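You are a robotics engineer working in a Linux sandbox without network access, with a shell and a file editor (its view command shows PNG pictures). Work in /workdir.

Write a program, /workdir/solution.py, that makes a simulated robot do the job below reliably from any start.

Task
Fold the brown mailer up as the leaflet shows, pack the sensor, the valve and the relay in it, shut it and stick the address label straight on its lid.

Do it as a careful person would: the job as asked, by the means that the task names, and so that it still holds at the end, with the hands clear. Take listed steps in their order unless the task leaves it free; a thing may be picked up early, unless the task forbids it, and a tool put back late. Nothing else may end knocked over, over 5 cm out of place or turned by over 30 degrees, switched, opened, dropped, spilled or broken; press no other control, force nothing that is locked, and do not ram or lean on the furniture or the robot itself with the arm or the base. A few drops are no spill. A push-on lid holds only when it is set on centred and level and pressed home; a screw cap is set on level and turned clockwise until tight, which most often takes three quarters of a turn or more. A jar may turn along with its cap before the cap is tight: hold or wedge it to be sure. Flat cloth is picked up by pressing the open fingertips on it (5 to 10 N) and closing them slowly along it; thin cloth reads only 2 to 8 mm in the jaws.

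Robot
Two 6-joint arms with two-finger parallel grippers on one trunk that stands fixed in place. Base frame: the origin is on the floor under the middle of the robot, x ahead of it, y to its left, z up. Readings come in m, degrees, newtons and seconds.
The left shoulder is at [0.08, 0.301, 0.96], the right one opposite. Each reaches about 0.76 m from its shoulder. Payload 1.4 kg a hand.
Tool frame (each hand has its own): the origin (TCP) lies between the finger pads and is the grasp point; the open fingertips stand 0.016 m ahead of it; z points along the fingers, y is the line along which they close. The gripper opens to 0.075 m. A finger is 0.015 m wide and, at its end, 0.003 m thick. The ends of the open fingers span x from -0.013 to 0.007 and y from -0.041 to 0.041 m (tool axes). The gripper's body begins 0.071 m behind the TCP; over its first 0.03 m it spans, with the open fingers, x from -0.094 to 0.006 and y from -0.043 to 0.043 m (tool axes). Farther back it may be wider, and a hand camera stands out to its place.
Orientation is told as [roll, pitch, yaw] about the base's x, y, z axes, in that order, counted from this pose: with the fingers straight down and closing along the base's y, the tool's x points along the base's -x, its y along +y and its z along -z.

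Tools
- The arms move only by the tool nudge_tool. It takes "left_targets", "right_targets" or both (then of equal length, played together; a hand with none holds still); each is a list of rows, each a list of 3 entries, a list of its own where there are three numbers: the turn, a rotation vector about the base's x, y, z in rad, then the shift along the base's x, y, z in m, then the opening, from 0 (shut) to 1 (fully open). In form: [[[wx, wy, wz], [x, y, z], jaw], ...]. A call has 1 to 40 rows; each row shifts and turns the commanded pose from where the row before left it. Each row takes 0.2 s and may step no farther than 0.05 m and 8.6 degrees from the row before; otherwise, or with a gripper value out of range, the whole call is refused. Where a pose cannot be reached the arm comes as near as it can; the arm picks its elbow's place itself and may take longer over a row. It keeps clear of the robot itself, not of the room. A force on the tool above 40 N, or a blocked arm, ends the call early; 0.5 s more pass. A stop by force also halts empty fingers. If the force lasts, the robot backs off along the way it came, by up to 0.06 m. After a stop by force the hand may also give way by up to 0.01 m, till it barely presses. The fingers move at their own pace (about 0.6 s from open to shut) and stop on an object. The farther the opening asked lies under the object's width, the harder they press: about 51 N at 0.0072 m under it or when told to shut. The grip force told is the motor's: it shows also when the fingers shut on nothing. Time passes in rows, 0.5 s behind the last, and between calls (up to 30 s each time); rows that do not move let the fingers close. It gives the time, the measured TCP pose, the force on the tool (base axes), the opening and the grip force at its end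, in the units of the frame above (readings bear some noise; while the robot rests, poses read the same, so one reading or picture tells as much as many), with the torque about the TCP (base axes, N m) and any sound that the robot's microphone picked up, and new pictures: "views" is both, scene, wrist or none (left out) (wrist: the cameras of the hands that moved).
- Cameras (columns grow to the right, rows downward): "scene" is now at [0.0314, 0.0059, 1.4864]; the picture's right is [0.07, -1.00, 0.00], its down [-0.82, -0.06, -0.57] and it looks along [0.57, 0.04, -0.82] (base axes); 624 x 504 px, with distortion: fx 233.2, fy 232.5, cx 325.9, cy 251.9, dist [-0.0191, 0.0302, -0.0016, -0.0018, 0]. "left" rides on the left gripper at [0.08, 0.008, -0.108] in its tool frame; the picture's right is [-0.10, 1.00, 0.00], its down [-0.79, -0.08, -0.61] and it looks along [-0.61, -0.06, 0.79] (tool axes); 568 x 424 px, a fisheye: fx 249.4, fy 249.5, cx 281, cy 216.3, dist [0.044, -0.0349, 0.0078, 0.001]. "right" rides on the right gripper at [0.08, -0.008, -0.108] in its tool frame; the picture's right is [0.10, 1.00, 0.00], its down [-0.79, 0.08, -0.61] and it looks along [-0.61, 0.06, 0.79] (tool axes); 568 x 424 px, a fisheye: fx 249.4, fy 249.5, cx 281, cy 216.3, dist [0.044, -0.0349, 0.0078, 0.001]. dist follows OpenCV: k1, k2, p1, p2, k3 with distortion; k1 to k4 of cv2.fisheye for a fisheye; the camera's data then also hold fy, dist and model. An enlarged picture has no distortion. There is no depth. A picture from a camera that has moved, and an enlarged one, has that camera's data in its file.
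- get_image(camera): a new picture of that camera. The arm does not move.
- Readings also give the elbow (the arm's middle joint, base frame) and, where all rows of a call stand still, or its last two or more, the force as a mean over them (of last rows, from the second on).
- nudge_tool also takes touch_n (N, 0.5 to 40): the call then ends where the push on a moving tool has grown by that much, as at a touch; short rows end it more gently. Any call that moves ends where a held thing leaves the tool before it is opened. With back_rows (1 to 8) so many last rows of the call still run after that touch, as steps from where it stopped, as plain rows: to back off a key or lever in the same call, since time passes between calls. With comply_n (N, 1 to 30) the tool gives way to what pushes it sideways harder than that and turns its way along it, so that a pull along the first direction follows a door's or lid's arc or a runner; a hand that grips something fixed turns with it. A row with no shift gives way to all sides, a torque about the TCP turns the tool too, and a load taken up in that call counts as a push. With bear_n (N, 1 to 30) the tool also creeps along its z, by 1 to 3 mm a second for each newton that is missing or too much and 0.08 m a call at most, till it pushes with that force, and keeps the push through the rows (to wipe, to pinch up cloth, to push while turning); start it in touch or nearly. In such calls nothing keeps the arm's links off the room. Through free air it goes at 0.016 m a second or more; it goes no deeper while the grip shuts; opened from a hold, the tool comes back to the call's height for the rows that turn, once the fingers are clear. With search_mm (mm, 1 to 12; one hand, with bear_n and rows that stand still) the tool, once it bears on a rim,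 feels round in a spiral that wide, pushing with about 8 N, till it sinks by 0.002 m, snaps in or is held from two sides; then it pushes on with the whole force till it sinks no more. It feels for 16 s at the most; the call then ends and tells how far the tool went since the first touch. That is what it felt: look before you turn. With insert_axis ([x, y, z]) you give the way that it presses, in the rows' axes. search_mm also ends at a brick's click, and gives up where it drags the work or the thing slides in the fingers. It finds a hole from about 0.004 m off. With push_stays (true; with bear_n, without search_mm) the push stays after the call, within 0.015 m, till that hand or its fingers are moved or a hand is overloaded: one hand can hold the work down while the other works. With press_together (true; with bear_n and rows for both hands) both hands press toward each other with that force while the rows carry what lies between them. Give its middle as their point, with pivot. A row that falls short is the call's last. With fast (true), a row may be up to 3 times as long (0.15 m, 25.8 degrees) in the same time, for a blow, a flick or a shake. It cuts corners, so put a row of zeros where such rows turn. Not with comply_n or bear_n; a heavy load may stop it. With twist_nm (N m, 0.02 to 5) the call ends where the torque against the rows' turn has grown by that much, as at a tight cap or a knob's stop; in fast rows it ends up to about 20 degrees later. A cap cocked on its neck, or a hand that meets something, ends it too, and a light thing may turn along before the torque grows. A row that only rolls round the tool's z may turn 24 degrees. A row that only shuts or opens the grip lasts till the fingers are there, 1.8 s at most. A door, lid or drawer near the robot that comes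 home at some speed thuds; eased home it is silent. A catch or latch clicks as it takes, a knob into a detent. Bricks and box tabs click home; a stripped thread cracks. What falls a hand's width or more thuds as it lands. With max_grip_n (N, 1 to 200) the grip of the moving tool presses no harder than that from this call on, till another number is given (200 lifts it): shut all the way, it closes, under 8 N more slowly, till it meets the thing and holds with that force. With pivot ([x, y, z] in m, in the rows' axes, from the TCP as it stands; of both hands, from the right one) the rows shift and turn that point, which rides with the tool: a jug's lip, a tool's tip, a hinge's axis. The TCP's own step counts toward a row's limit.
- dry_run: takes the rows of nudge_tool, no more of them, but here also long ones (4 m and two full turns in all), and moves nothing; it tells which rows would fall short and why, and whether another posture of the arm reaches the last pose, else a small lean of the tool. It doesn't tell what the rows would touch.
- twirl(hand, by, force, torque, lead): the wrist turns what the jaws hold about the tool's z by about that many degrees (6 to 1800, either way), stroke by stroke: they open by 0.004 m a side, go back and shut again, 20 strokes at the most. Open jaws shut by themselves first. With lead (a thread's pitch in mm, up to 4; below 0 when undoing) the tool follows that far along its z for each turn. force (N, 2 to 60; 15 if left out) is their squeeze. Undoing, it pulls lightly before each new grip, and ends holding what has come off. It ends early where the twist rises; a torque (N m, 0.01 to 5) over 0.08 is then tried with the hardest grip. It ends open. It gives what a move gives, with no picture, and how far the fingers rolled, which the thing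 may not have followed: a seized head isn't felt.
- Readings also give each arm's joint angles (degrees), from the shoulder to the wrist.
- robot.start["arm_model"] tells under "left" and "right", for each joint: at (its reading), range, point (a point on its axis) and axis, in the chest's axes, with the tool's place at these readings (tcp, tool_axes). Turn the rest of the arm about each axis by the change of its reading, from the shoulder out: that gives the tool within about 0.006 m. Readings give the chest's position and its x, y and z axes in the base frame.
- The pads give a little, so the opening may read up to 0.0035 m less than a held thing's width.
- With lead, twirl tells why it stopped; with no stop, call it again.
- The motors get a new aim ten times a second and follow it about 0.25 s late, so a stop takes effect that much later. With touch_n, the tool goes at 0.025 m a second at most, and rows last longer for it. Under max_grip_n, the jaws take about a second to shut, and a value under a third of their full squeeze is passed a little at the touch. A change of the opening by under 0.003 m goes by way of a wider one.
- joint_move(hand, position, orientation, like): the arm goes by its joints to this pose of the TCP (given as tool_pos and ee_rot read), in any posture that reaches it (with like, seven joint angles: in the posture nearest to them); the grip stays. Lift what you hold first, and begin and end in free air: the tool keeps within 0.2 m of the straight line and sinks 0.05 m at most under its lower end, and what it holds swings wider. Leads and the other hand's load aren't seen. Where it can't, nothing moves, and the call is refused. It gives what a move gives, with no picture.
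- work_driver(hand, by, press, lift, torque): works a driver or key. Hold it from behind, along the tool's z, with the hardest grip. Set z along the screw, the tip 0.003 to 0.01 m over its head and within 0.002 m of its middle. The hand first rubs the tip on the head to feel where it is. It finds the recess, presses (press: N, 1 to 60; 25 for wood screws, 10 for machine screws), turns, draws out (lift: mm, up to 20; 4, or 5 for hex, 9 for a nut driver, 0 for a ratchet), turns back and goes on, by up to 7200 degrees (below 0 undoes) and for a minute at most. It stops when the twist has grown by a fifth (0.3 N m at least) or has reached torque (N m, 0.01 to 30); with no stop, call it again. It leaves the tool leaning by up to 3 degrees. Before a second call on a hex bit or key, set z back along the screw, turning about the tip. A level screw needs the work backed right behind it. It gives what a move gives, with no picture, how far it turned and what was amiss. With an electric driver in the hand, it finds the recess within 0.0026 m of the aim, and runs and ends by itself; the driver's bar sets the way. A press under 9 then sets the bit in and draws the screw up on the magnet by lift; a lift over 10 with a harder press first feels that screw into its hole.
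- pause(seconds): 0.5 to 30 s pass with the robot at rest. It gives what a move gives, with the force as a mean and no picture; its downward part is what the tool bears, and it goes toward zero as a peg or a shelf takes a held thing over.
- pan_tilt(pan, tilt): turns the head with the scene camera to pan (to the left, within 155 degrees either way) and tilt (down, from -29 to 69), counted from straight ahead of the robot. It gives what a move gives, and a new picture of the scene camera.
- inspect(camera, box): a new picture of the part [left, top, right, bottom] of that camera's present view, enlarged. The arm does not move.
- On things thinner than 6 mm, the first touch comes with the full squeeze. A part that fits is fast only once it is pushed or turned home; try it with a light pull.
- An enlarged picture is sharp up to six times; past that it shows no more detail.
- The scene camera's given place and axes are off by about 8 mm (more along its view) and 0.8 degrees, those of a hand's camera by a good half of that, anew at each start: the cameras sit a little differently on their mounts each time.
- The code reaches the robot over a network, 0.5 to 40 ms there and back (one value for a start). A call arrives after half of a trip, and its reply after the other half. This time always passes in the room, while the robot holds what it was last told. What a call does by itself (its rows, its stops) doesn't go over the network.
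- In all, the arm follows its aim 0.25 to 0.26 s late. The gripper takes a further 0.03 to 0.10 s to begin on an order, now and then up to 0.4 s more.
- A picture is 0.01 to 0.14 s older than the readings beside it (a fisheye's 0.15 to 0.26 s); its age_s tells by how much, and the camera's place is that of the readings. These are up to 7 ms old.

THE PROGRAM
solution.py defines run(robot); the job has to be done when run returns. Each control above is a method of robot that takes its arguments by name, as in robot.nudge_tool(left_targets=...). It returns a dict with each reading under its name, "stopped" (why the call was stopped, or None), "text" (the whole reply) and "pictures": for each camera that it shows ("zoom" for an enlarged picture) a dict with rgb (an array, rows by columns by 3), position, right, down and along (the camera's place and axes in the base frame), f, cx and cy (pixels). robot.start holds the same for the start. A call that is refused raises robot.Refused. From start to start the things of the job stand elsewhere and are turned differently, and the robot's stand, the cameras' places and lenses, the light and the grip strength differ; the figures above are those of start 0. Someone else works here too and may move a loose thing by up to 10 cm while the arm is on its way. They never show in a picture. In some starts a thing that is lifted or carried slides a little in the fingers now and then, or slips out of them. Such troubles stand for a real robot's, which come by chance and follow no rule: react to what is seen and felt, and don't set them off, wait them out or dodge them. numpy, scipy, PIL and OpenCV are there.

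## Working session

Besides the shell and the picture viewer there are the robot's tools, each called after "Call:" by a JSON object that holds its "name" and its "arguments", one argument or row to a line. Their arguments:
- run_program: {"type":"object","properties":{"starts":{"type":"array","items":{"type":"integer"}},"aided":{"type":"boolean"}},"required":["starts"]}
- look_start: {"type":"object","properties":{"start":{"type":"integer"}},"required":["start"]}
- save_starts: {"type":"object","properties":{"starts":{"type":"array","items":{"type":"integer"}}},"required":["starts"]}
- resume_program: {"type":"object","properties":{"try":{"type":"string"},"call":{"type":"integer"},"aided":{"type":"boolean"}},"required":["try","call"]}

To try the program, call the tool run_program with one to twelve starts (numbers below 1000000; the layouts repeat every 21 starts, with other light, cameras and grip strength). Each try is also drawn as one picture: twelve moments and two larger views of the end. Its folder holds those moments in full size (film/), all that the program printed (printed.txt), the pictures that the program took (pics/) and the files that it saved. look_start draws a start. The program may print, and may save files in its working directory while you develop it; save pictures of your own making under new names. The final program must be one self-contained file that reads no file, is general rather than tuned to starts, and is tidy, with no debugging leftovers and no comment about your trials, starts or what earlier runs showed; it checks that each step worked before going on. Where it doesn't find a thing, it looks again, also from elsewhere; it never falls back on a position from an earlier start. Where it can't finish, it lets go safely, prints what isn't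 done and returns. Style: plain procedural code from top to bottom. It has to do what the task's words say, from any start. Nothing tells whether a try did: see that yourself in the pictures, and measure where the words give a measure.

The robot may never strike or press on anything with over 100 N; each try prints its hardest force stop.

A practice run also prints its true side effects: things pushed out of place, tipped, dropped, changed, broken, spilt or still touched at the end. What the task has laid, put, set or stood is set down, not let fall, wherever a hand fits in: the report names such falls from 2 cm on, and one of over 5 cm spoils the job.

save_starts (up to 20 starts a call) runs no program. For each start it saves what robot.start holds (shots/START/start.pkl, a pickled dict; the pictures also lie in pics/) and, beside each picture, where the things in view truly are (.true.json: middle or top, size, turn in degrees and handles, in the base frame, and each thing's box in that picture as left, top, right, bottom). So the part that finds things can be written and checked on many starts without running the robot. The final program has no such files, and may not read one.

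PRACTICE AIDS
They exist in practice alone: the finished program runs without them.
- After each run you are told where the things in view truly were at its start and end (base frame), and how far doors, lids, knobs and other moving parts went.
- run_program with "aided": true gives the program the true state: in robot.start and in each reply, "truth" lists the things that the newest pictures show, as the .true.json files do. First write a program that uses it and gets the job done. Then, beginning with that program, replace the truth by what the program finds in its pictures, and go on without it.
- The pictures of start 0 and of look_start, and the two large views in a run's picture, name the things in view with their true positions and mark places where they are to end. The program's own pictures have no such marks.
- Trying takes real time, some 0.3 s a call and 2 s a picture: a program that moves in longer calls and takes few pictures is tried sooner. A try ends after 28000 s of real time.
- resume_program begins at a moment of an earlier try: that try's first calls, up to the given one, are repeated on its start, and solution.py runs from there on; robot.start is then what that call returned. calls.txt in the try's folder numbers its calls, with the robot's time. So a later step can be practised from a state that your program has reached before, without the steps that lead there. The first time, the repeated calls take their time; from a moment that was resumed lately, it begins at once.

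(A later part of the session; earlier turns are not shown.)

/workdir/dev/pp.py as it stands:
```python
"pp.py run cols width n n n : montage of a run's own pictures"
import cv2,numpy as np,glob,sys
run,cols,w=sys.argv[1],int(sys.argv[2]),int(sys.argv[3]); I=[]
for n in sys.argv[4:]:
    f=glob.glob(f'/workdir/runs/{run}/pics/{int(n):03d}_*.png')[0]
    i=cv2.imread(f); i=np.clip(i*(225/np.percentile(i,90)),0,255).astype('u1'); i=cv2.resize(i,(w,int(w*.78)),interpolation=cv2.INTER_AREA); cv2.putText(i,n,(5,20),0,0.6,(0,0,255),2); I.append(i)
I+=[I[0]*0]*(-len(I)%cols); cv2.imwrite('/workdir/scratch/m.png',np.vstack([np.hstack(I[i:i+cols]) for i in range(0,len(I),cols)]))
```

View /workdir/scratch/m.png

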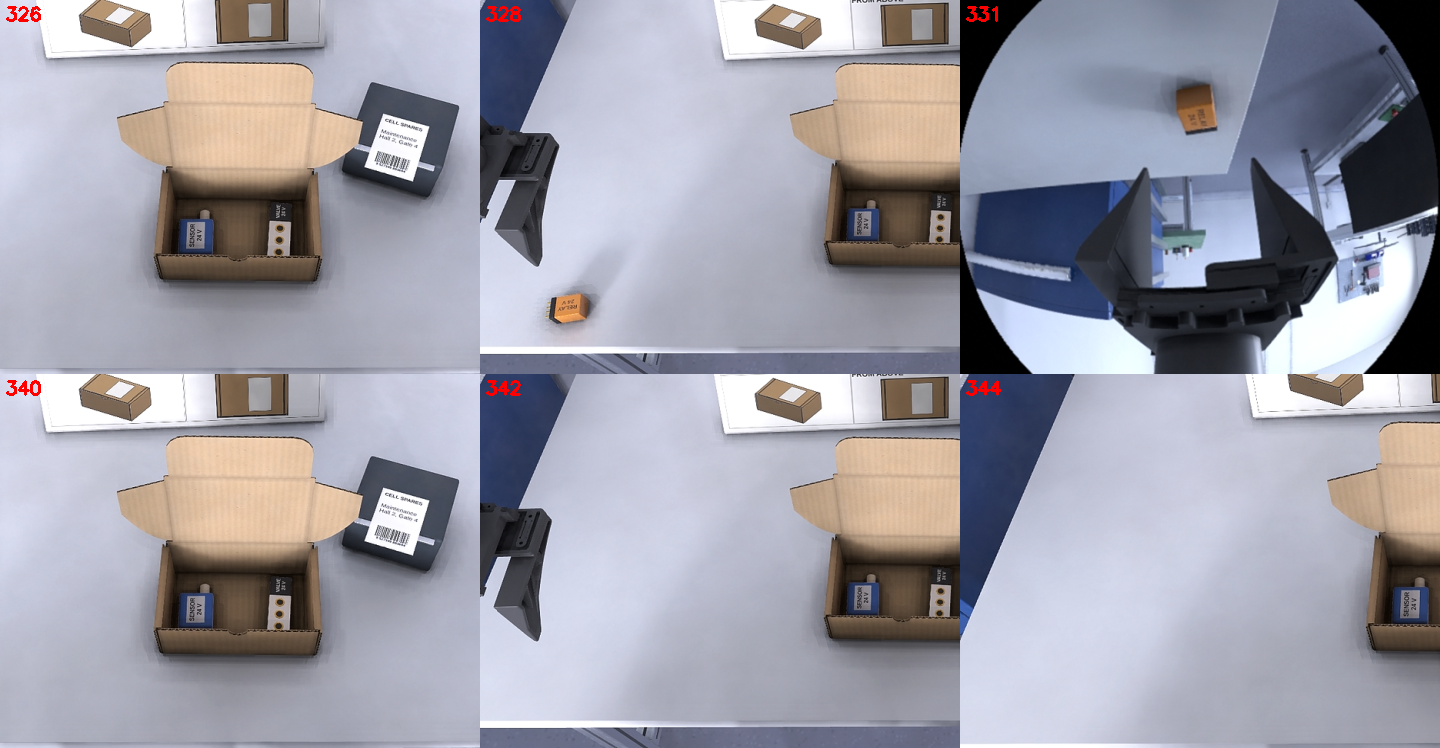

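```bash
cd /workdir; awk 'NR>=240 && NR<=292' runs/085_start21000/calls.txt | cut -c1-200 | paste - - -; ls runs/085_start21000/film; cat src/d_move.py
```

```text
240 489.9 s nudge_tool	241 489.9 s inspect	242 494.2 s nudge_tool
243 495.2 s pause	244 495.2 s get_image	245 497.0 s nudge_tool
246 497.8 s nudge_tool	247 498.9 s nudge_tool	248 500.6 s nudge_tool
249 502.1 s nudge_tool	250 504.3 s nudge_tool	251 506.2 s nudge_tool
252 507.8 s nudge_tool	253 508.5 s nudge_tool	254 510.2 s nudge_tool
255 511.3 s nudge_tool	256 512.5 s nudge_tool	257 513.8 s nudge_tool
258 518.0 s nudge_tool	259 519.5 s nudge_tool	260 519.5 s inspect
261 519.8 s inspect	262 520.0 s inspect	263 524.1 s nudge_tool
264 525.1 s pause	265 525.1 s get_image	266 527.0 s nudge_tool
267 527.7 s nudge_tool	268 528.9 s nudge_tool	269 530.4 s nudge_tool
270 531.9 s nudge_tool	271 534.3 s nudge_tool	272 537.0 s nudge_tool
273 538.5 s nudge_tool	274 539.3 s nudge_tool	275 540.1 s nudge_tool
276 541.8 s nudge_tool	277 543.0 s nudge_tool	278 544.1 s nudge_tool
279 545.6 s nudge_tool	280 550.6 s nudge_tool	281 551.9 s nudge_tool
282 551.9 s inspect	283 552.2 s inspect	284 552.9 s inspect
285 557.3 s nudge_tool	286 558.3 s pause	287 558.3 s get_image
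288 560.0 s nudge_tool	289 560.8 s nudge_tool	290 561.9 s nudge_tool
291 563.4 s nudge_tool	292 565.0 s nudge_tool	
00_0s.png
01_22s.png
02_56s.png
03_80s.png
04_104s.png
05_138s.png
06_198s.png
07_250s.png
08_317s.png
09_399s.png
10_552s.png
11_625s.png
# ---------------------------------------------------------------- moving the arms

LOW = np.array([-148, -88, 15, -88, 2, -118.0])
HIGH = np.array([173, 118, 175, 88, 178, 118.0])
STIFFNESS = np.radians([80, 80, 80, 10, 10, 10]) * 1000  # N mm a degree
FRICTION = np.array([0.35, 1.15, 0.9, 0.85, 0.65, 0.62])  # degrees by which a joint trails its command
TIP = np.array([0, 0, 16.0])
OPEN = 75.0


class Failed(Exception):
    """A step did not work."""


def require(condition, trouble):
    if not condition:
        raise Failed(trouble)


def call(name, **arguments):
    reply = getattr(S['robot'], name)(**arguments)
    if 'left_tool_pos' in reply:
        S['reply'] = reply
    S['clicks'] += reply['text'].count('click')
    return reply


def begin(robot):
    S.update(robot=robot, reply=robot.start, box=np.eye(4), folds={}, scene=np.eye(4), place=None, carried=None, pinch=None,
             clicks=0)
    for h in SIDE:
        T = read_pose(h, robot.start)
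        S[h] = dict(command=T, q=joints_for(h, T), lead=np.zeros(6), offsets=np.zeros(6), local=np.zeros(6),
                    trim=np.zeros(6), jaw=OPEN, way=way(T), mount=MOUNT[h])


def read_joints(h):
    return joints_for(h, read_pose(h, S['reply']))


def tool_pose(h):
    """Where the hand truly is."""
    return twist_at(forward(h, read_joints(h) + S[h]['offsets']), S[h]['local'])


def twist_at(T, v):
    """A tool pose shifted by v[:3] and turned by v[3:] about its tip, in base axes."""
    return shift(v[:3]) @ turn(v[3:], np.linalg.norm(v[3:]), at(T, TIP)) @ T


def gap(h):
    return 1000 * S['reply'][h + '_finger_gap']


def way(pose, point=TIP, force=(0, 0, 0), jaw=None, free=False):
    """A pose to pass, with the force that the tool's point is to push with; a free one is reached joint by joint."""
    return dict(pose=pose, point=np.array(point, float), force=np.array(force, float), jaw=jaw, free=free)


def aim(place, fingers, closing, point=TIP, force=(0, 0, 0), frame=None, **more):
    """The way that puts a point of the tool at a place; everything is given in the mailer's axes or another frame."""
    frame = S['box'] if frame is None else frame
    z = unit(fingers)
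    y = unit(closing - z * (z @ closing))
    T = np.eye(4)
    T[:3, :3] = np.column_stack([np.cross(y, z), y, z])
    return way(frame @ shift(place) @ T @ shift(-np.array(point)), point, frame[:3, :3] @ force, **more)


def shifted(w, by=(0, 0, 0), force=None, frame=None, **more):
    """The same way, moved along the mailer's axes or with another force."""
    R = (S['box'] if frame is None else frame)[:3, :3]
    return {**w, 'pose': shift(R @ by) @ w['pose'], 'force': w['force'] if force is None else R @ force,
            'jaw': None, 'free': False, **more}


def margin(h, pose):
    """By how many degrees the joints stay inside their ranges."""
    q = joints_for(h, pose) - S[h]['offsets']
    return min((q - LOW).min(), (HIGH - q).min(), q[2] - 20)


def leeway(h, pose, trunk=193):
    """How much room a pose leaves at the joints, over the table and before the trunk; 3 mm count as a degree."""
    x, y, z = np.vstack([chain(h, joints_for(h, pose))[0][3:5], at(pose, [[88, 0, -120], [-96, 45, -70], [-96, -45, -70]])]).T
    ahead = np.where(abs(y) > 230, 99, x - trunk + 20 * (z > 1010))
    return min(margin(h, pose), (z.min() - TABLE - 13) / 3, ahead.min() / 3)


def between(h, a, b, step):
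    """The ways of single rows from a to b."""
    start, end = at(a['pose'], b['point']), at(b['pose'], b['point'])
    spin = rotvec(b['pose'] @ inv(a['pose']))
    qa, qb = joints_for(h, a['pose']), joints_for(h, b['pose'])
    angle = np.linalg.norm(qb - qa) if b['free'] else np.linalg.norm(spin)
    n = int(max(np.linalg.norm(end - start) / step, angle / min(7.5, 0.6 * step),
                np.linalg.norm(b['force'] - a['force']) / 2.5)) + 1
    ways = []
    for t in np.arange(1, n + 1) / n:
        pose = shift(t * (end - start)) @ turn(spin, t * np.linalg.norm(spin), start) @ a['pose']
        if b['free']:
            straight, pose = pose, forward(h, qa + t * (qb - qa))
            pose = shift(max(0, (at(straight, TIP) - at(pose, TIP))[2]) * Z) @ pose
        ways.append({**b, 'pose': pose, 'force': a['force'] + t * (b['force'] - a['force'])})
    return ways


def command_for(h, w):
    """The command that brings the soft, rubbing joints to a way."""
    arm = S[h]
    q = joints_for(h, twist_at(w['pose'], arm['trim'] - arm['local'])) - arm['offsets']
    arm['lead'] = np.clip(arm['lead'] + 8 * (q - arm['q']), -FRICTION, FRICTION)
    arm['q'], arm['way'] = q, w
    points, axes, T = chain(h, q)
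    load = np.cross(axes, at(T, w['point']) - points) @ w['force'] / STIFFNESS
    return forward(h, np.clip(q + arm['lead'] + load, LOW + 0.5, HIGH - 0.5))


def move(step=30, rest=0, options=None, **ways):
    """Takes one or both hands along their ways, by about step mm a row; two hands keep in time way by way."""
    goals = []
    for i in range(max(map(len, ways.values()))):
        paths = {h: between(h, S[h]['way'], w[i], step) if i < len(w) else [S[h]['way']] for h, w in ways.items()}
        n = max(map(len, paths.values()))
        for k in range(n):
            goals.append({})
            for h, path in paths.items():
                w = path[-(-(k + 1) * len(path) // n) - 1]
                S[h]['jaw'] = S[h]['jaw'] if w['jaw'] is None else w['jaw']
                goals[-1][h] = command_for(h, w), S[h]['jaw']
    play(goals + goals[-1:] * rest, options or {}, (step <= 15) + (step <= 30))


def play(goals, options, bumps):
    """Sends the hands through commanded poses and openings, going on after so many stops."""
    while goals:
        rows, reached = {h: [] for h in goals[0]}, []
        command = {h: S[h]['command'] for h in rows}
        for i, goal in enumerate(goals):
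            steps = {h: np.r_[(T - command[h])[:3, 3], rotvec(T @ inv(command[h]))] for h, (T, _) in goal.items()}
            parts = int(max(max(np.linalg.norm(v[:3]) / 49, np.linalg.norm(v[3:]) / 8.5) for v in steps.values())) + 1
            if len(reached) + parts > 40:
                break
            for _ in range(parts):
                for h, v in steps.items():
                    rows[h].append([list(np.radians(v[3:] / parts)), list(v[:3] / parts / 1000), goal[h][1] / OPEN])
                    command[h] = shift(v[:3] / parts) @ turn(v[3:], np.linalg.norm(v[3:]) / parts, command[h][:3, 3]) @ command[h]
                reached.append((i, dict(command)))
        reply = call('nudge_tool', **{h + '_targets': r for h, r in rows.items()}, **options)
        cut = re.search(r'(?:stopped in|as the arm can:) row (\d+)', reply['text'])
        row = int(cut[1]) - 1 if cut else len(reached) - 1
        for h in rows:
            before, goal = reached[row - 1][1][h] if row else S[h]['command'], reached[row][1][h]
            short = re.search(h + r' hand out of reach.*?short by ([\d.]+) m and ([\d.]+) deg', reply['text'])
            S[h]['command'] = stopped_short(before, goal, short) if short else goal
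        if 'out of reach' in reply['text'] and not reply['stopped']:
            require(all(apart(S[h]['command'], goals[reached[row][0]][h][0]) < 70 for h in rows), 'a hand cannot get to its place')
        goals = goals[reached[row][0] + (not reply['stopped']):]
        if reply['stopped']:
            goals = [{h: (S[h]['command'], S[h]['jaw']) for h in SIDE} | goal for goal in goals]
            for h in SIDE:
                S[h]['command'] = read_pose(h, reply)
            bumps -= 'held thing left' not in reply['stopped']
            require(bumps >= 0, 'a move ended short: ' + reply['stopped'])


def apart(a, b):
    """How far two poses are apart, with 3 mm for each degree."""
    return np.linalg.norm((b - a)[:3, 3]) + 3 * np.linalg.norm(rotvec(b @ inv(a)))


def stopped_short(a, b, short):
    """Where the command stands after a row from a to b has fallen short."""
    t = np.clip(1 - (1000 * float(short[1]) + 3 * float(short[2])) / (apart(a, b) + 1e-9), 0, 1)
    spin = rotvec(b @ inv(a))
    return shift(t * (b - a)[:3, 3]) @ turn(spin, t * np.linalg.norm(spin), a[:3, 3]) @ a


def miss(h):
    """How far the tool's point is from its way, in the mailer's axes."""
    w = S[h]['way']
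    return S['box'][:3, :3].T @ (at(tool_pose(h), w['point']) - at(w['pose'], w['point']))


def where(h, point=None):
    """The place of a point of the tool in the mailer's axes."""
    return at(inv(S['box']) @ tool_pose(h), S[h]['way']['point'] if point is None else point)


def settle(h, axes=(1, 1, 1), close=0.8, tries=3):
    """Corrects the command till the hand is on its way along the given axes of the mailer."""
    for _ in range(tries):
        off = S['box'][:3, :3] @ (miss(h) * axes)
        tilt = rotvec(tool_pose(h) @ inv(S[h]['way']['pose']))
        if np.linalg.norm(off) < close:
            return
        S[h]['trim'] = np.clip(S[h]['trim'] - 0.7 * np.r_[off, tilt], -25, 25)
        move(**{h: [S[h]['way']]})


def approach(h, ways):
    """Goes along ways twice, the second time corrected by what the hand has missed their end by."""
    move(step=8, **{h: ways})
    S[h]['trim'][:3] -= S['box'][:3, :3] @ miss(h)
    move(step=8, **{h: ways})


def travel(**ways):
    """Takes hands through free air."""
    for h in ways:
        S[h]['trim'] = np.zeros(6)
    move(step=45, **{h: [{**w, 'free': True} for w in path] for h, path in ways.items()})


def parked(h):
    return way(shift(270, 400 * SIDE[h], 960) @ DOWN, jaw=OPEN)


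def ready(h):
    """The way over the table from which a hand goes out to the parts."""
    return way(shift(330, min(330, S['edge'] - 110) if h == 'left' else -330, 920) @ DOWN)


def aside(h):
    """The way on which an arm hides nothing of the table."""
    return way(shift(200, 470 * SIDE[h], 1010) @ turn(Z, 30 * SIDE[h]) @ DOWN, jaw=OPEN)
```

```bash
cd /workdir; sed -n 1,130p src/h_lid.py; ls runs/085_start252014/pics/*.png | tail -45 | xargs -n1 basename | tr '\n' ' '
```

```text
# ---------------------------------------------------------------- shutting the lid

CORNER = 40  # how far from the tuck flap's crease the fingertips lie
TUCK = 114  # how far the tuck flap is creased
SHUT = 80  # from this angle on the lid counts as shut
SQUEEZE = 118  # how far it is bent while the lid comes down; it clears the front wall from 103 degrees on


def lid_angle():
    return fold('back') + fold('lid') - 90


def panel(name, lid, **more):
    """The pose of a panel with the lid at an angle from upright; in the end the back wall gives way."""
    back = np.interp(lid, [20, 50], [S['folds']['back'], 88])
    return S['box'] @ panel_poses({**S['folds'], 'back': back, 'lid': lid + 90 - back, **more})[name]


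def backed(w, by, **more):
    """The same way, drawn back along the fingers."""
    return shifted(w, -by * Z, np.zeros(3), frame=w['pose'], **more)


def steer(h, hold, ways, step=8):
    """Like pinned, but after each way the command is corrected by what the hand has missed it by."""
    for w in ways:
        pinned(h, hold, [w], step)
        debug('steer', miss(h), S['box'][:3, :3].T @ S[h]['trim'][:3])
        S[h]['trim'][:3] = np.clip(S[h]['trim'][:3] - 0.6 * S['box'][:3, :3] @ miss(h), -30, 30)


def on_wing(h, angle, down=0):
    """The way that pinches a wing of the upright lid."""
    s, name = SIDE[h], 'wing' + LETTER[h]
    w = aim([-116 * s, 194, CARD / 2], [s * sin(62), -cos(62), 0], -s * Z, frame=panel(name, lid_angle(), **{name: angle}), jaw=0)
    return {**w, 'force': -down * Z}


def turn_wings():
    """Pinches both wings and turns them in, one after the other."""
    first = {h: on_wing(h, max(18, fold('wing' + LETTER[h]))) for h in SIDE}
    travel(**{h: [shifted(w, [-90 * SIDE[h], -5, 45], jaw=56), shifted(w, [-42 * SIDE[h], 3, 20])] for h, w in first.items()})
    move(step=12, **{h: [shifted(w)] for h, w in first.items()})
    for h in SIDE:
        settle(h, close=2, tries=2)
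    move(rest=2, **{h: [w] for h, w in first.items()})
    rep('left', 'pinch'); rep('right', 'pinch')
    require(min(map(gap, SIDE)) > 0.8, 'the fingers have missed a wing')
    there = (60, 80, 100, 115, 115, 100, 80, 55)
    angles = [(a, a) for a in (25, 40)] + [(a, 40) for a in there] + [(55, a) for a in there]
    move(step=14, **{h: [on_wing(h, pair[i], 1) for pair in angles] for i, h in enumerate(SIDE)})
    move(step=15, **{h: [on_wing(h, 55)] + [backed(on_wing(h, 55), 0, jaw=30)] * 2 + [backed(on_wing(h, 55), 50)] for h in SIDE})
    S['folds'].update(wingL=55, wingR=55)
    park()


def round_wing(h, angle, effort=1):
    """The way of one finger on a wing's outer face, while the other one comes behind the lid."""
    s = SIDE[h]
    along, normal = -s * X * cos(angle) + Z * sin(angle), s * X * sin(angle) + Z * cos(angle)
    place = [-82.7 * s, 186, CARD / 2] + 40 * along - 2 * normal
    jaw = place[2] + np.interp(angle, [90, 135], [12, 2])
    force = np.interp(angle, [50, 100, 140, 170], [0, 5, 5, 0]) * s * X + np.interp(angle, [50, 70, 100], [0, 1, 0]) * Z
    return aim(place, [s * sin(70), -cos(70), 0], -s * Z, [-6, -s * jaw / 2, 16], effort * force, panel('lid', lid_angle()), jaw=jaw)


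def flatten_wing(h):
    """Squeezes a wing flat onto the lid, so that it then stays square to it."""
    s, g = SIDE[h], OTHER[h]
    hold = aim([30 * s, -61, 42], [-0.45 * s, 0, -1], -s * Y, force=-14 * Z, jaw=0)
    rest = S['folds']['wing' + LETTER[h]]
    first = round_wing(h, rest - 12, 0)
    travel(**{h: [shifted(first, [-55 * s, -8, 12], jaw=first['jaw']), shifted(first, -10 * s * X)],
              g: [idle(hold, 90, jaw=30), idle(hold, 40)]})
    settle(g, close=3, tries=2)
    move(step=10, **{h: [first], g: [idle(hold)] + [idle(hold, jaw=0)] * 3 + [hold]})
    steer(h, hold, [round_wing(h, a) for a in np.linspace(rest + 10, 135, 5)], 9)
    pinned(h, hold, [round_wing(h, 150)] + [shifted(round_wing(h, 178), -8 * s * X, jaw=0)] * 4, 9)
    rep(h, 'flat')
    S[h]['trim'] = np.zeros(6)
    pinned(h, hold, [shifted(round_wing(h, a, 0), -8 * s * X, jaw=round_wing(h, a)['jaw']) for a in (165, 145, 125, 105)] + [
        shifted(round_wing(h, 90, 0), [-15 * s, -5, 0], jaw=70), shifted(round_wing(h, 90, 0), [-70 * s, -5, 20])], 14)
    lift(145, **{g: 30})
    S['folds']['wing' + LETTER[h]] = 95
    park()


def on_rim(h):
    """The way of shut fingers that hold the box down by the top of a side wall."""
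    s = SIDE[h]
    ahead = np.interp(S['box'][0, 3], [345, 390], [0, 0.25])
    return aim([-90 * s, -25, 69], [s * sin(42), ahead, -cos(42)], -X, [3, 2.5 * s, 16], -17 * Z, jaw=0)


def hold_rim(h='right'):
    hold = on_rim(h)
    travel(**{h: [shifted(backed(hold, 70), -30 * Y, jaw=0), idle(hold, 10)]})
    settle(h, close=1)
    move(step=8, **{h: [idle(hold), hold]})
    rep(h, 'rim')
    require(where(h)[2] > 40, 'the fingers have slipped off the rim')
    return hold


def turn_tuck(hold):
    """Pinches the tuck flap and turns it forward, while the lid leans back to give the wrist room."""
    upright = lid_angle()

    def pinch(lid, tuck, push=0):
        return aim([-38, 274, CARD / 2], [sin(40), -cos(40), 0], -Z, frame=panel('tuck', lid, tuck=tuck), jaw=0) | {
            'force': -push * panel('lid', lid)[:3, 2]}

    first = pinch(upright - 4, max(24, fold('tuck')))
    travel(left=[shifted(first, [-80, -10, 45], jaw=60), shifted(first, [-30, -6, 42])])
    move(step=10, left=[first | {'jaw': None}])
    settle('left', close=2, tries=2)
    move(rest=2, left=[first])
    rep('left', 'pinch')
    require(gap('left') > 0.8, 'the fingers have missed the tuck flap')
    back = next(a for a in range(-24, -46, -2) if margin('left', pinch(a, TUCK + 2)['pose']) > 1 or a < -42)
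    pinned('left', hold, [pinch(upright + t * (back - upright), t * (TUCK + 2), 1.5 + 1.5 * t) for t in np.linspace(0.3, 1, 7)], 10)
    rep('left', 'turned %d' % back); peek('turned', c=(0, 40, 110), half=200)
    rest = 0.56 * TUCK - 7
    pinned('left', hold, [pinch(back + t * (25 - back), TUCK + t * (rest - 22 - TUCK), 3 - 4.5 * t) for t in np.linspace(0.2, 1, 5)], 14)
    free = backed(pinch(8, rest), 0, jaw=30)
    pinned('left', hold, [pinch(8, rest), free, free, backed(free, 55), shifted(backed(free, 55), -60 * X)], 15)
    S['folds'].update(lid=92 - S['folds']['back'], tuck=rest)


def tip_lid(hold, angle=52):
162_zoom.png 166_left.png 176_zoom.png 185_zoom.png 189_left.png 203_zoom.png 206_right.png 221_zoom.png 224_right.png 234_zoom.png 240_left.png 250_zoom.png 254_right.png 264_zoom.png 273_zoom.png 277_left.png 289_zoom.png 295_zoom.png 302_zoom.png 305_zoom.png 309_zoom.png 312_zoom.png 318_zoom.png 323_zoom.png 337_zoom.png 342_right.png 351_zoom.png 365_zoom.png 374_zoom.png 375_zoom.png 378_left.png 396_zoom.png 397_zoom.png 398_zoom.png 401_left.png 419_zoom.png 420_zoom.png 421_zoom.png 424_left.png 442_zoom.png 443_zoom.png 454_zoom.png 465_zoom.png 477_zoom.png 485_zoom.png 
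```

```bash
cd /workdir; awk 'NR>=285 && NR<=302' runs/085_start21000/calls.txt | cut -c1-200 | paste - - -; python3 dev/pp.py 085_start252014 3 480 420 443 454 465 477 485; tail -62 runs/085_start252014/calls.txt | paste - - - -
```

```text
285 557.3 s nudge_tool	286 558.3 s pause	287 558.3 s get_image
288 560.0 s nudge_tool	289 560.8 s nudge_tool	290 561.9 s nudge_tool
291 563.4 s nudge_tool	292 565.0 s nudge_tool	293 566.0 s nudge_tool
294 569.4 s nudge_tool	295 570.7 s nudge_tool	296 570.7 s inspect
297 571.0 s inspect	298 571.2 s inspect	299 572.9 s nudge_tool
300 572.9 s inspect	301 573.7 s nudge_tool	302 573.8 s inspect
382 724.1 s nudge_tool	383 725.7 s nudge_tool	384 726.4 s nudge_tool	385 727.1 s nudge_tool
386 729.1 s nudge_tool	387 730.2 s nudge_tool	388 731.4 s nudge_tool	389 732.9 s nudge_tool
390 737.6 s nudge_tool	391 739.2 s nudge_tool	392 739.2 s inspect	393 739.4 s inspect
394 743.7 s nudge_tool	395 745.1 s nudge_tool	396 745.8 s nudge_tool	397 746.5 s nudge_tool
398 747.3 s nudge_tool	399 748.0 s nudge_tool	400 749.5 s nudge_tool	401 752.5 s nudge_tool
402 755.7 s nudge_tool	403 756.9 s nudge_tool	404 756.9 s inspect	405 761.2 s nudge_tool
406 762.5 s nudge_tool	407 763.3 s nudge_tool	408 764.0 s nudge_tool	409 764.8 s nudge_tool
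410 765.6 s nudge_tool	411 767.1 s nudge_tool	412 769.9 s nudge_tool	413 773.2 s nudge_tool
414 774.4 s nudge_tool	415 774.4 s inspect	416 779.1 s nudge_tool	417 780.4 s nudge_tool
418 781.2 s nudge_tool	419 782.0 s nudge_tool	420 782.8 s nudge_tool	421 783.6 s nudge_tool
422 785.3 s nudge_tool	423 788.1 s nudge_tool	424 791.4 s nudge_tool	425 792.6 s nudge_tool
426 792.6 s inspect	427 796.0 s nudge_tool	428 796.7 s nudge_tool	429 797.7 s nudge_tool
430 800.4 s nudge_tool	431 801.8 s nudge_tool	432 804.1 s nudge_tool	433 807.0 s nudge_tool
434 807.1 s inspect	435 811.3 s nudge_tool	436 812.6 s nudge_tool	437 813.4 s nudge_tool
438 814.3 s nudge_tool	439 815.0 s nudge_tool	440 815.8 s nudge_tool	441 817.3 s nudge_tool
442 820.1 s nudge_tool	443 823.8 s nudge_tool		
```

View /workdir/scratch/m.png

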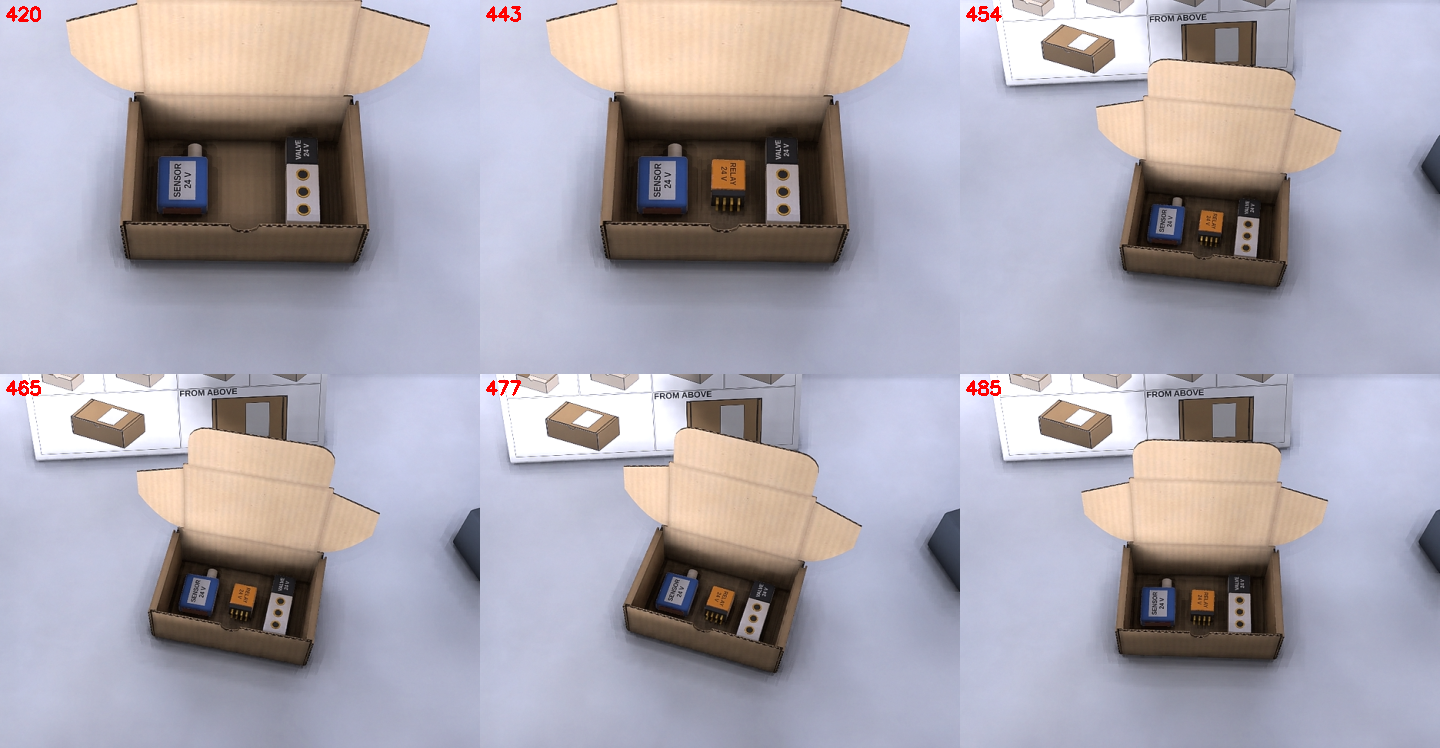

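```bash
cd /workdir; grep -h "pinch" runs/0[678]*/dbg.txt | cut -c1-170 | head -70; grep -n "gap(" src/*.py | cut -c1-170; grep -n "^CARD" src/*.py; cat dev/e32.py; cat dev/mk.sh; grep -n "def peek" -A14 -r dev/*.py src/*.py | head -40
```

```text
[316] pinch l at [-116.4   72.5  135.8] miss [-0.4  0.6 -0.1] rot [-0.3 -0.1  0.5] F [-1.9  5.1 -0.9] gap 2.0 grip 58
[316] pinch r at [116.6  72.4 135. ] miss [ 0.6  0.5 -0.9] rot [-0.1 -0.2 -0.1] F [ 0.6  2.3 -0.5] gap 2.1 grip 58
[66] pinch 2.3 [ 0.6 -1.   0.7] | Lbackear=91 box[ 8. -1.  1.] y0 t0
[67] pinch 2.1 [ 0.3 -0.8  0.9] | Lbackear=89 box[-3. -8.  1.] y0 t0
[281] pinch l at [-114.3   61.6  136. ] miss [ 0.1  0.6 -0.8] rot [ 0.  -0.1  0.2] F [-1.2 -0.  -0.1] gap 2.2 grip 58
[281] pinch r at [113.4  61.3 138.5] miss [-1.   0.2  1.7] rot [0.  0.4 0.1] F [ 1.  -0.1  0.7] gap 2.2 grip 58
[323] pinch l at [-37.2  74.5 212. ] miss [ 0.8 -1.8 -1.4] rot [-0.7 -0.3  0.4] F [-3.  -4.2 -0.3] gap 2.2 grip 58
[106] pinch 2.1 [-1.1 -4.2  0. ] | Lbackear=90 box[-1.  2.  1.] y1 t0
[93] pinch 2.2 [ 1.9 -2.4  0. ] | Lbackear=90 box[0. 3. 2.] y1 t0
[309] pinch l at [-113.8   62.8  137. ] miss [0.6 1.7 0.2] rot [ 0.3 -0.2  0. ] F [-0.1 -1.  -0.7] gap 2.2 grip 56
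[309] pinch r at [114.6  60.7 137. ] miss [ 0.2 -0.4  0.2] rot [-0.   0.1  0.1] F [ 0.2 -3.  -0.5] gap 2.1 grip 56
[352] pinch l at [-35.6  75.8 216.5] miss [2.4 0.4 3. ] rot [-0.2 -0.6  0.3] F [-1.1 -2.   2. ] gap 2.2 grip 56
[97] pinch 2.0 [ 0.  -2.1  0.6] | Lbackear=91 box[ 0. -2.  2.] y-1 t0
[320] pinch l at [-113.6   63.3  136.9] miss [0.8 1.3 0.1] rot [-0.  -0.3  0.4] F [-1.2 -0.1  0.1] gap 2.1 grip 59
[320] pinch r at [112.3  61.2 137.1] miss [-2.1 -0.8  0.3] rot [0.3 0.2 0.4] F [0.9 3.  0.3] gap 2.3 grip 59
[363] pinch l at [-36.8  73.3 211.6] miss [ 1.2 -5.2 -1.7] rot [-1.7 -0.3  0.5] F [-2.4 -2.9  0.1] gap 1.8 grip 59
[121] pinch 2.2 [2.1 2.1 0. ] | Lbackear=90 box[-2. -6.  1.] y0 t0
[125] pinch 2.1 [ 0.5 -3.   1.4] | Lbackear=90 box[1. 1. 2.] y-0 t0
[337] pinch l at [-114.    66.3  137.9] miss [0.4 3.6 1.1] rot [0.4 0.  0.4] F [ 0.1 -2.7 -0.1] gap 2.0 grip 55
[337] pinch r at [115.1  63.5 136.5] miss [ 0.7  0.7 -0.3] rot [-0.   0.3 -0.2] F [ 0.7  1.9 -0.5] gap 2.1 grip 55
[379] pinch l at [-36.   77.  210.9] miss [ 2.  -2.1 -2.3] rot [-0.5 -0.4 -0.1] F [0.3 0.2 3.3] gap 2.3 grip 55
[115] pinch 2.1 [-2.9 -1.6 -1.9] | Lbackear=91 box[ 2. -5.  2.] y-0 t0
[106] pinch 2.1 [ 2.9 -3.2 -0. ] | Lbackear=91 box[ 0. -0.  2.] y0 t0
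[83] pinch 2.2 [ 2.4 -1.7 -0.2] | Lbackear=90 box[-2. -4.  2.] y-0 t0
[294] pinch l at [-113.2   59.7  137.6] miss [ 1.1 -1.   0.8] rot [-0.2 -0.2 -0.1] F [-0.2 -3.  -0.3] gap 2.1 grip 59
[294] pinch r at [112.5  61.4 137.2] miss [-1.9  0.7  0.4] rot [-0.   0.3  0.2] F [-0.1 -2.3  0.4] gap 2.1 grip 59
[337] pinch l at [-37.2  71.9 215.6] miss [ 0.8 -3.9  2.1] rot [-1.4 -0.3  0.3] F [-1.4 -3.7  1.8] gap 2.0 grip 59
[107] pinch 2.2 [ 0.  -0.7 -1.5] | Lbackear=91 box[-6. -9.  2.] y0 t0
[319] pinch l at [-114.8   63.5  137.4] miss [-0.4  1.1  0.6] rot [ 0.1 -0.3  0.1] F [-0.8  1.   0.8] gap 1.6 grip 50
[319] pinch r at [112.3  63.  139.6] miss [-2.   0.6  2.8] rot [0.4 0.2 0.3] F [ 0.7 -2.8  0.3] gap 2.2 grip 50
[362] pinch l at [-36.4  77.5 217.1] miss [ 1.6 -1.4  3.9] rot [-0.6 -0.6 -0.1] F [-2.4 -2.8  2. ] gap 1.9 grip 50
[67] pinch 2.0 [ 0.4 -1.7 -0.3] | Lbackear=91 box[ 9. -0.  1.] y-0 t0
[279] pinch l at [-113.    64.4  138.1] miss [1.4 3.  1.4] rot [ 0.7 -0.2 -0. ] F [-0.8 -2.7 -0.8] gap 2.3 grip 51
[279] pinch r at [114.3  61.1 135.5] miss [-0.1 -0.4 -1.2] rot [-0.4 -0.1 -0.3] F [ 1.7 -2.1  1.7] gap 1.9 grip 52
[319] pinch l at [-36.6  71.3 210.8] miss [ 1.4 -5.4 -2.6] rot [-1.5 -0.1  0. ] F [-0.8 -2.7 -0.5] gap 2.3 grip 51
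[360] pinch (np.float64(71.0), (0, -1), 39, 42) | Lwalltop=85 Lfrontear=90 Louter=90 Linner=94 Llidwing=89 Lbackear=90 lid=98 front=84 tuckflap=81 box[ 8. -1.  1.] y-0 t0
[106] pinch 2.1 [-0.6 -2.3 -0.7] | Lbackear=90 box[0. 1. 2.] y1 t0
[600] pinch l at [-118.5   81.9   69.9] miss [ -4.1 -82.9 -15.7] rot [ 2.3 -0.4  0.4] F [-0.  -1.4 -1.3] gap 0.0 grip 39
[600] pinch r at [114.1  97.1  32.8] miss [ -0.3 -67.8 -52.7] rot [11.8  0.8 -0.1] F [-0.4  0.6 -0.4] gap 0.0 grip 44
[611] pinch l at [-117.9   82.9   73. ] miss [ -3.5 -80.8 -13.7] rot [ 1.9 -0.4  0.1] F [-0.6  3.2 -0.8] gap 0.1 grip 44
[611] pinch r at [114.2 101.7  27.1] miss [ -0.2 -62.  -59.6] rot [12.3  0.8  0.3] F [-1.  -1.4 -0.4] gap 0.0 grip 44
[622] pinch l at [-118.2   86.3   76. ] miss [ -3.9 -77.  -11.1] rot [ 1.3 -0.3  0.1] F [-0.3  3.3 -1. ] gap 0.0 grip 45
[622] pinch r at [113.9 105.8  39.5] miss [ -0.5 -57.5 -47.5] rot [14.1  0.9  0.2] F [-0.4 -3.6 -0.4] gap 0.0 grip 44
[99] pinch 2.0 [-0.  -1.4  1.1] | Lbackear=91 box[ 0. -2.  2.] y-1 t0
[326] pinch l at [-114.1   63.3  137.7] miss [0.3 1.6 1. ] rot [-0.2 -0.6  0.7] F [-0.7  0.1  1. ] gap 2.0 grip 59
[326] pinch r at [112.7  60.6 138. ] miss [-1.6 -1.1  1.3] rot [0.2 0.4 0.6] F [ 0.3 -2.   0.1] gap 2.0 grip 59
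[368] pinch l at [-37.3  75.9 212.6] miss [ 0.7 -1.2 -0.7] rot [-0.6 -0.1  0.5] F [-1.9 -2.4  2.1] gap 2.1 grip 59
[409] pinch (np.float64(37.348811406383774), (15, 1), 39, 36) | Lwalltop=89 Lfrontear=90 Louter=90 Linner=90 Llidwing=89 Lbackear=90 box[ 0. -2.  1.] y-0 t0
[96] pinch 1.7 [ 2.1 -0.5  2.7] | Lbackear=90 box[ 0. -6.  2.] y0 t0
[311] pinch l at [-114.2   63.7  136.3] miss [ 0.2  1.8 -0.5] rot [ 0.1 -0.3  0.3] F [ 0.6 -0.1  2.9] gap 1.8 grip 58
[311] pinch r at [113.3  60.2 137.2] miss [-1.1 -1.6  0.5] rot [-0.4  0.4 -0. ] F [0.4 0.5 1.2] gap 2.2 grip 58
[352] pinch l at [-37.6  75.6 211.3] miss [ 0.4 -2.7 -2. ] rot [-1.  -0.2  0.4] F [-1.3 -0.2  4.2] gap 1.9 grip 58
[123] pinch 2.2 [-0.5 -1.6 -1.1] | Lbackear=90 box[-1.  2.  2.] y-0 t0
[325] pinch l at [-113.1   65.   139.6] miss [1.2 2.5 2.8] rot [ 0.3 -0.5  0.6] F [-1.6 -2.5  0.1] gap 2.3 grip 50
[325] pinch r at [114.4  62.3 136.1] miss [ 0.  -0.2 -0.7] rot [-0.1  0.5  0.5] F [2.  1.6 1.9] gap 2.2 grip 50
[367] pinch l at [-36.1  73.8 212.7] miss [ 1.9 -5.4 -0.5] rot [-1.   0.1 -0.5] F [-1.8 -3.2  1. ] gap 2.1 grip 50
[434] pinch (np.float64(58.75921418752908), (-20, -1), 27, 39) | Lwalltop=88 Louter=90 Llidwing=89 Linner=91 Lbackear=90 box[-0.  1.  1.] y-0 t0
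[83] pinch 2.1 [ 1.1 -1.8  0.3] | Lbackear=91 box[0. 2. 1.] y-0 t0
[121] pinch 2.0 [ 3.1  0.6 -0.3] | Lbackear=90 box[-2. -5.  1.] y-0 t0
[346] pinch l at [-112.2   65.9  138.9] miss [2.1 2.9 2.2] rot [ 0.5 -0.1  0.2] F [-1.6 -3.9  1.7] gap 2.1 grip 60
[346] pinch r at [115.   61.8 137.9] miss [ 0.7 -1.1  1.3] rot [-0.1  0.3  0.3] F [ 1.1 -3.   0.2] gap 2.1 grip 60
[388] pinch l at [-36.8  74.4 214.3] miss [ 1.2 -4.8  1.2] rot [-0.9 -0.1 -0.1] F [-1.6 -3.5  2.3] gap 1.9 grip 60
[429] pinch (np.float64(80.0), (0, -1), 24, 39) | Lwalltop=82 Lfrontear=90 Louter=90 Linner=97 Llidwing=91 Lbackear=90 front=91 tuckflap=84 lid=95 box[-1. -6.  1.] y0 t0
[124] pinch 2.0 [ 0.9 -2.8  0.8] | Lbackear=90 box[1. 1. 2.] y0 t0
[338] pinch l at [-115.2   63.8  135.6] miss [-0.8  1.1 -1.2] rot [-0.  -0.1  0.3] F [-0.4 -0.9  2.5] gap 2.1 grip 55
[338] pinch r at [114.6  61.5 138.2] miss [ 0.2 -1.2  1.4] rot [-0.5  0.5  0.2] F [ 0.2 -2.1  0.1] gap 2.0 grip 55
[380] pinch l at [-35.7  75.3 213.6] miss [ 2.3 -3.6  0.4] rot [-1.2 -0.2  0.3] F [-2.9 -4.5  0.8] gap 2.2 grip 55
[474] pinch (np.float64(36.90681803930812), (25, 1), 24, 33) | Lwalltop=87 Louter=90 Llidwing=91 Linner=92 Lbackear=90 box[0. 1. 1.] y0 t0
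[106] pinch 2.1 [-2.9 -0.6  0.6] | Lbackear=91 box[ 2. -4.  2.] y-0 t0
[384] pinch l at [-114.    64.9  136.8] miss [0.4 2.1 0.1] rot [ 0.5 -0.2  0.2] F [0.3 3.2 1. ] gap 1.9 grip 53
src/d_move.py:51:def gap(h):
src/f_fold.py:140:    debug('pinch', gap('left'), miss('left'))
src/f_fold.py:141:    require(gap('left') > 0.8, 'the fingers have missed the ear')
src/f_fold.py:149:    require(gap('left') > 0.8, 'the ear has slipped out of the fingers')
src/f_fold.py:278:        require(gap(h) > 0.8, 'the fingers have missed the ear')
src/f_fold.py:328:    debug('down', miss(h), gap(h)); peek('down')
src/f_fold.py:348:        if gap(h) < 11:
src/f_fold.py:352:        move(step=10, options=dict(max_grip_n=200), **{h: [astride(20, -2, jaw=gap(h) + 4)]})
src/g_parts.py:274:    move(rest=2, **{h: [gripping(place, slant, jaw=gap(h) + 8)]})
src/g_parts.py:295:        if gap(h) < 10:
src/h_lid.py:119:    require(gap('left') > 0.8, 'the fingers have missed the tuck flap')
src/h_lid.py:165:    _, y, z = where('left', [6, gap('left') / 2, 16]) - at(inv(S['box']) @ panel('lid', 60), [0, 124, 0])
src/i_label.py:137:        if gap('right') < 1.3:
src/j_job.py:181:    if S['carried'] and gap(S['carried'][0]) > 10:
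src/j_job.py:187:        w = {**S[h]['way'], 'jaw': 0 if h == 'right' and S['pinch'] else min(gap(h) + 18, OPEN)}
src/b_model.py:4:CARD = 3.0
def run(robot):
    D['file']=True
    if STATE: restore(robot)
    else: begin(robot); S['step']=0
    while S['step']<len(STEPS):
        what,*a=STEPS[S['step']]
        if not attempt(*a):
            _print('FAILED in',what,'call',D['n'])
            try: withdraw()
            except Exception: print(traceback.format_exc())
            return
        S['step']+=1; checkpoint('%02d'%S['step']); print('   done:',what)
        if S['step']==globals().get('UNTIL'): break
#!/bin/bash
# mk.sh prog.py [run:checkpoint ...]
cd /workdir; cat src/[a-y]_*.py dev/dbg.py $1 > solution.py; shift
python3 - "$@" >> solution.py <<'P'
import sys,pickle,zlib,base64
out={}
for a in sys.argv[1:]:
    run,ck=a.split(':'); t=open(f'runs/{run}/ck_{ck}.txt').read(); n=int(open(f'runs/{run}/ck_{ck}.n').read())
    out[pickle.loads(zlib.decompress(base64.b64decode(t)))['reply']['time']]=(t,n); print(run,'call',n,file=sys.stderr)
print('STATE=',out or None)
P
python3 -m py_compile solution.py
dev/dbg.py:35:def peek(tag='',cam='scene',c=(0,0,30),half=170):
dev/dbg.py-36-    if D.get('sur'): call('inspect')
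dev/dbg.py-37-    elif cam=='scene': p=enlarged(at(S['box'],c),half)
dev/dbg.py-38-    else: p=picture(cam)
dev/dbg.py-39-    debug(tag)
dev/dbg.py-40-    if not D.get('sur') and not D.get('replay'): cv2.imwrite('o%03d.jpg'%D['n'],np.clip(p['rgb'][...,::-1]*(225/np.percentile(p['rgb'],95)),0,255).astype("u1"))
dev/dbg.py-41-def checkpoint(name):
dev/dbg.py-42-    st={k:v for k,v in S.items() if k not in('robot','reply','view','picture')}; st['view']={k:(v if k!='rgb' else np.zeros(v.shape,'u1')) for k,v in S['view'].items() if k not in('brown','pale','warm','valid','red')}
dev/dbg.py-43-    st['reply']={k:v for k,v in S['reply'].items() if k not in('pictures','truth')}
dev/dbg.py-44-    open('ck_%s.txt'%name,'w').write(base64.b64encode(zlib.compress(pickle.dumps(st))).decode()); print('CHECKPOINT',name,'call',D['n'],'t',S['reply']['time'])
dev/dbg.py-45-    open('ck_%s.n'%name,'w').write(str(D['n']))
dev/dbg.py-46-def restore(robot):
dev/dbg.py-47-    t,n=STATE[min(STATE,key=lambda t:abs(t-robot.start['time']))]; S.update(pickle.loads(zlib.decompress(base64.b64decode(t)))); S['robot']=robot; D['n']=n
dev/dbg.py-48-_print=print
dev/dbg.py-49-def print(*a,**k):
--
dev/km.py:19:def peek(*a,**k): pass
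dev/km.py-20-def rep(*a,**k): pass
dev/km.py-21-def debug(*a,**k): pass
dev/km.py-22-def miss(h): return np.zeros(3)
dev/km.py-23-def gap(h): return 2
dev/km.py-24-def do(f,*a):
dev/km.py-25-    ST[0]=f.__name__; return f(*a)
dev/km.py-26-def show():
dev/km.py-27-    for k,r in REC.items():
dev/km.py-28-        if r[0]<6 or r[2]<0 or r[3]<20: print('   ',k,r)
dev/km.py-29-    REC.clear()
dev/km.py-30-if __name__=='__main__':
dev/km.py-31-  for bx,by in((412,15),(430,15),(430,-45),(412,-45),(425,80)):
dev/km.py-32-    state('062_start1','packing'); S['left']['offsets']*=0; S['right']['offsets']*=0
dev/km.py-33-    S['box']=flat_pose(bx,by,-90); print(bx,by)
--
dev/t2.py:2:def peek(*a,**k): print(S['robot'].contacts()); S['robot'].snap()
dev/t2.py-3-def run(robot):
dev/t2.py-4-    begin(robot); look(); park(); robot.fdt=None; robot.frames=[]
dev/t2.py-5-    crease_front_ear('left')
```

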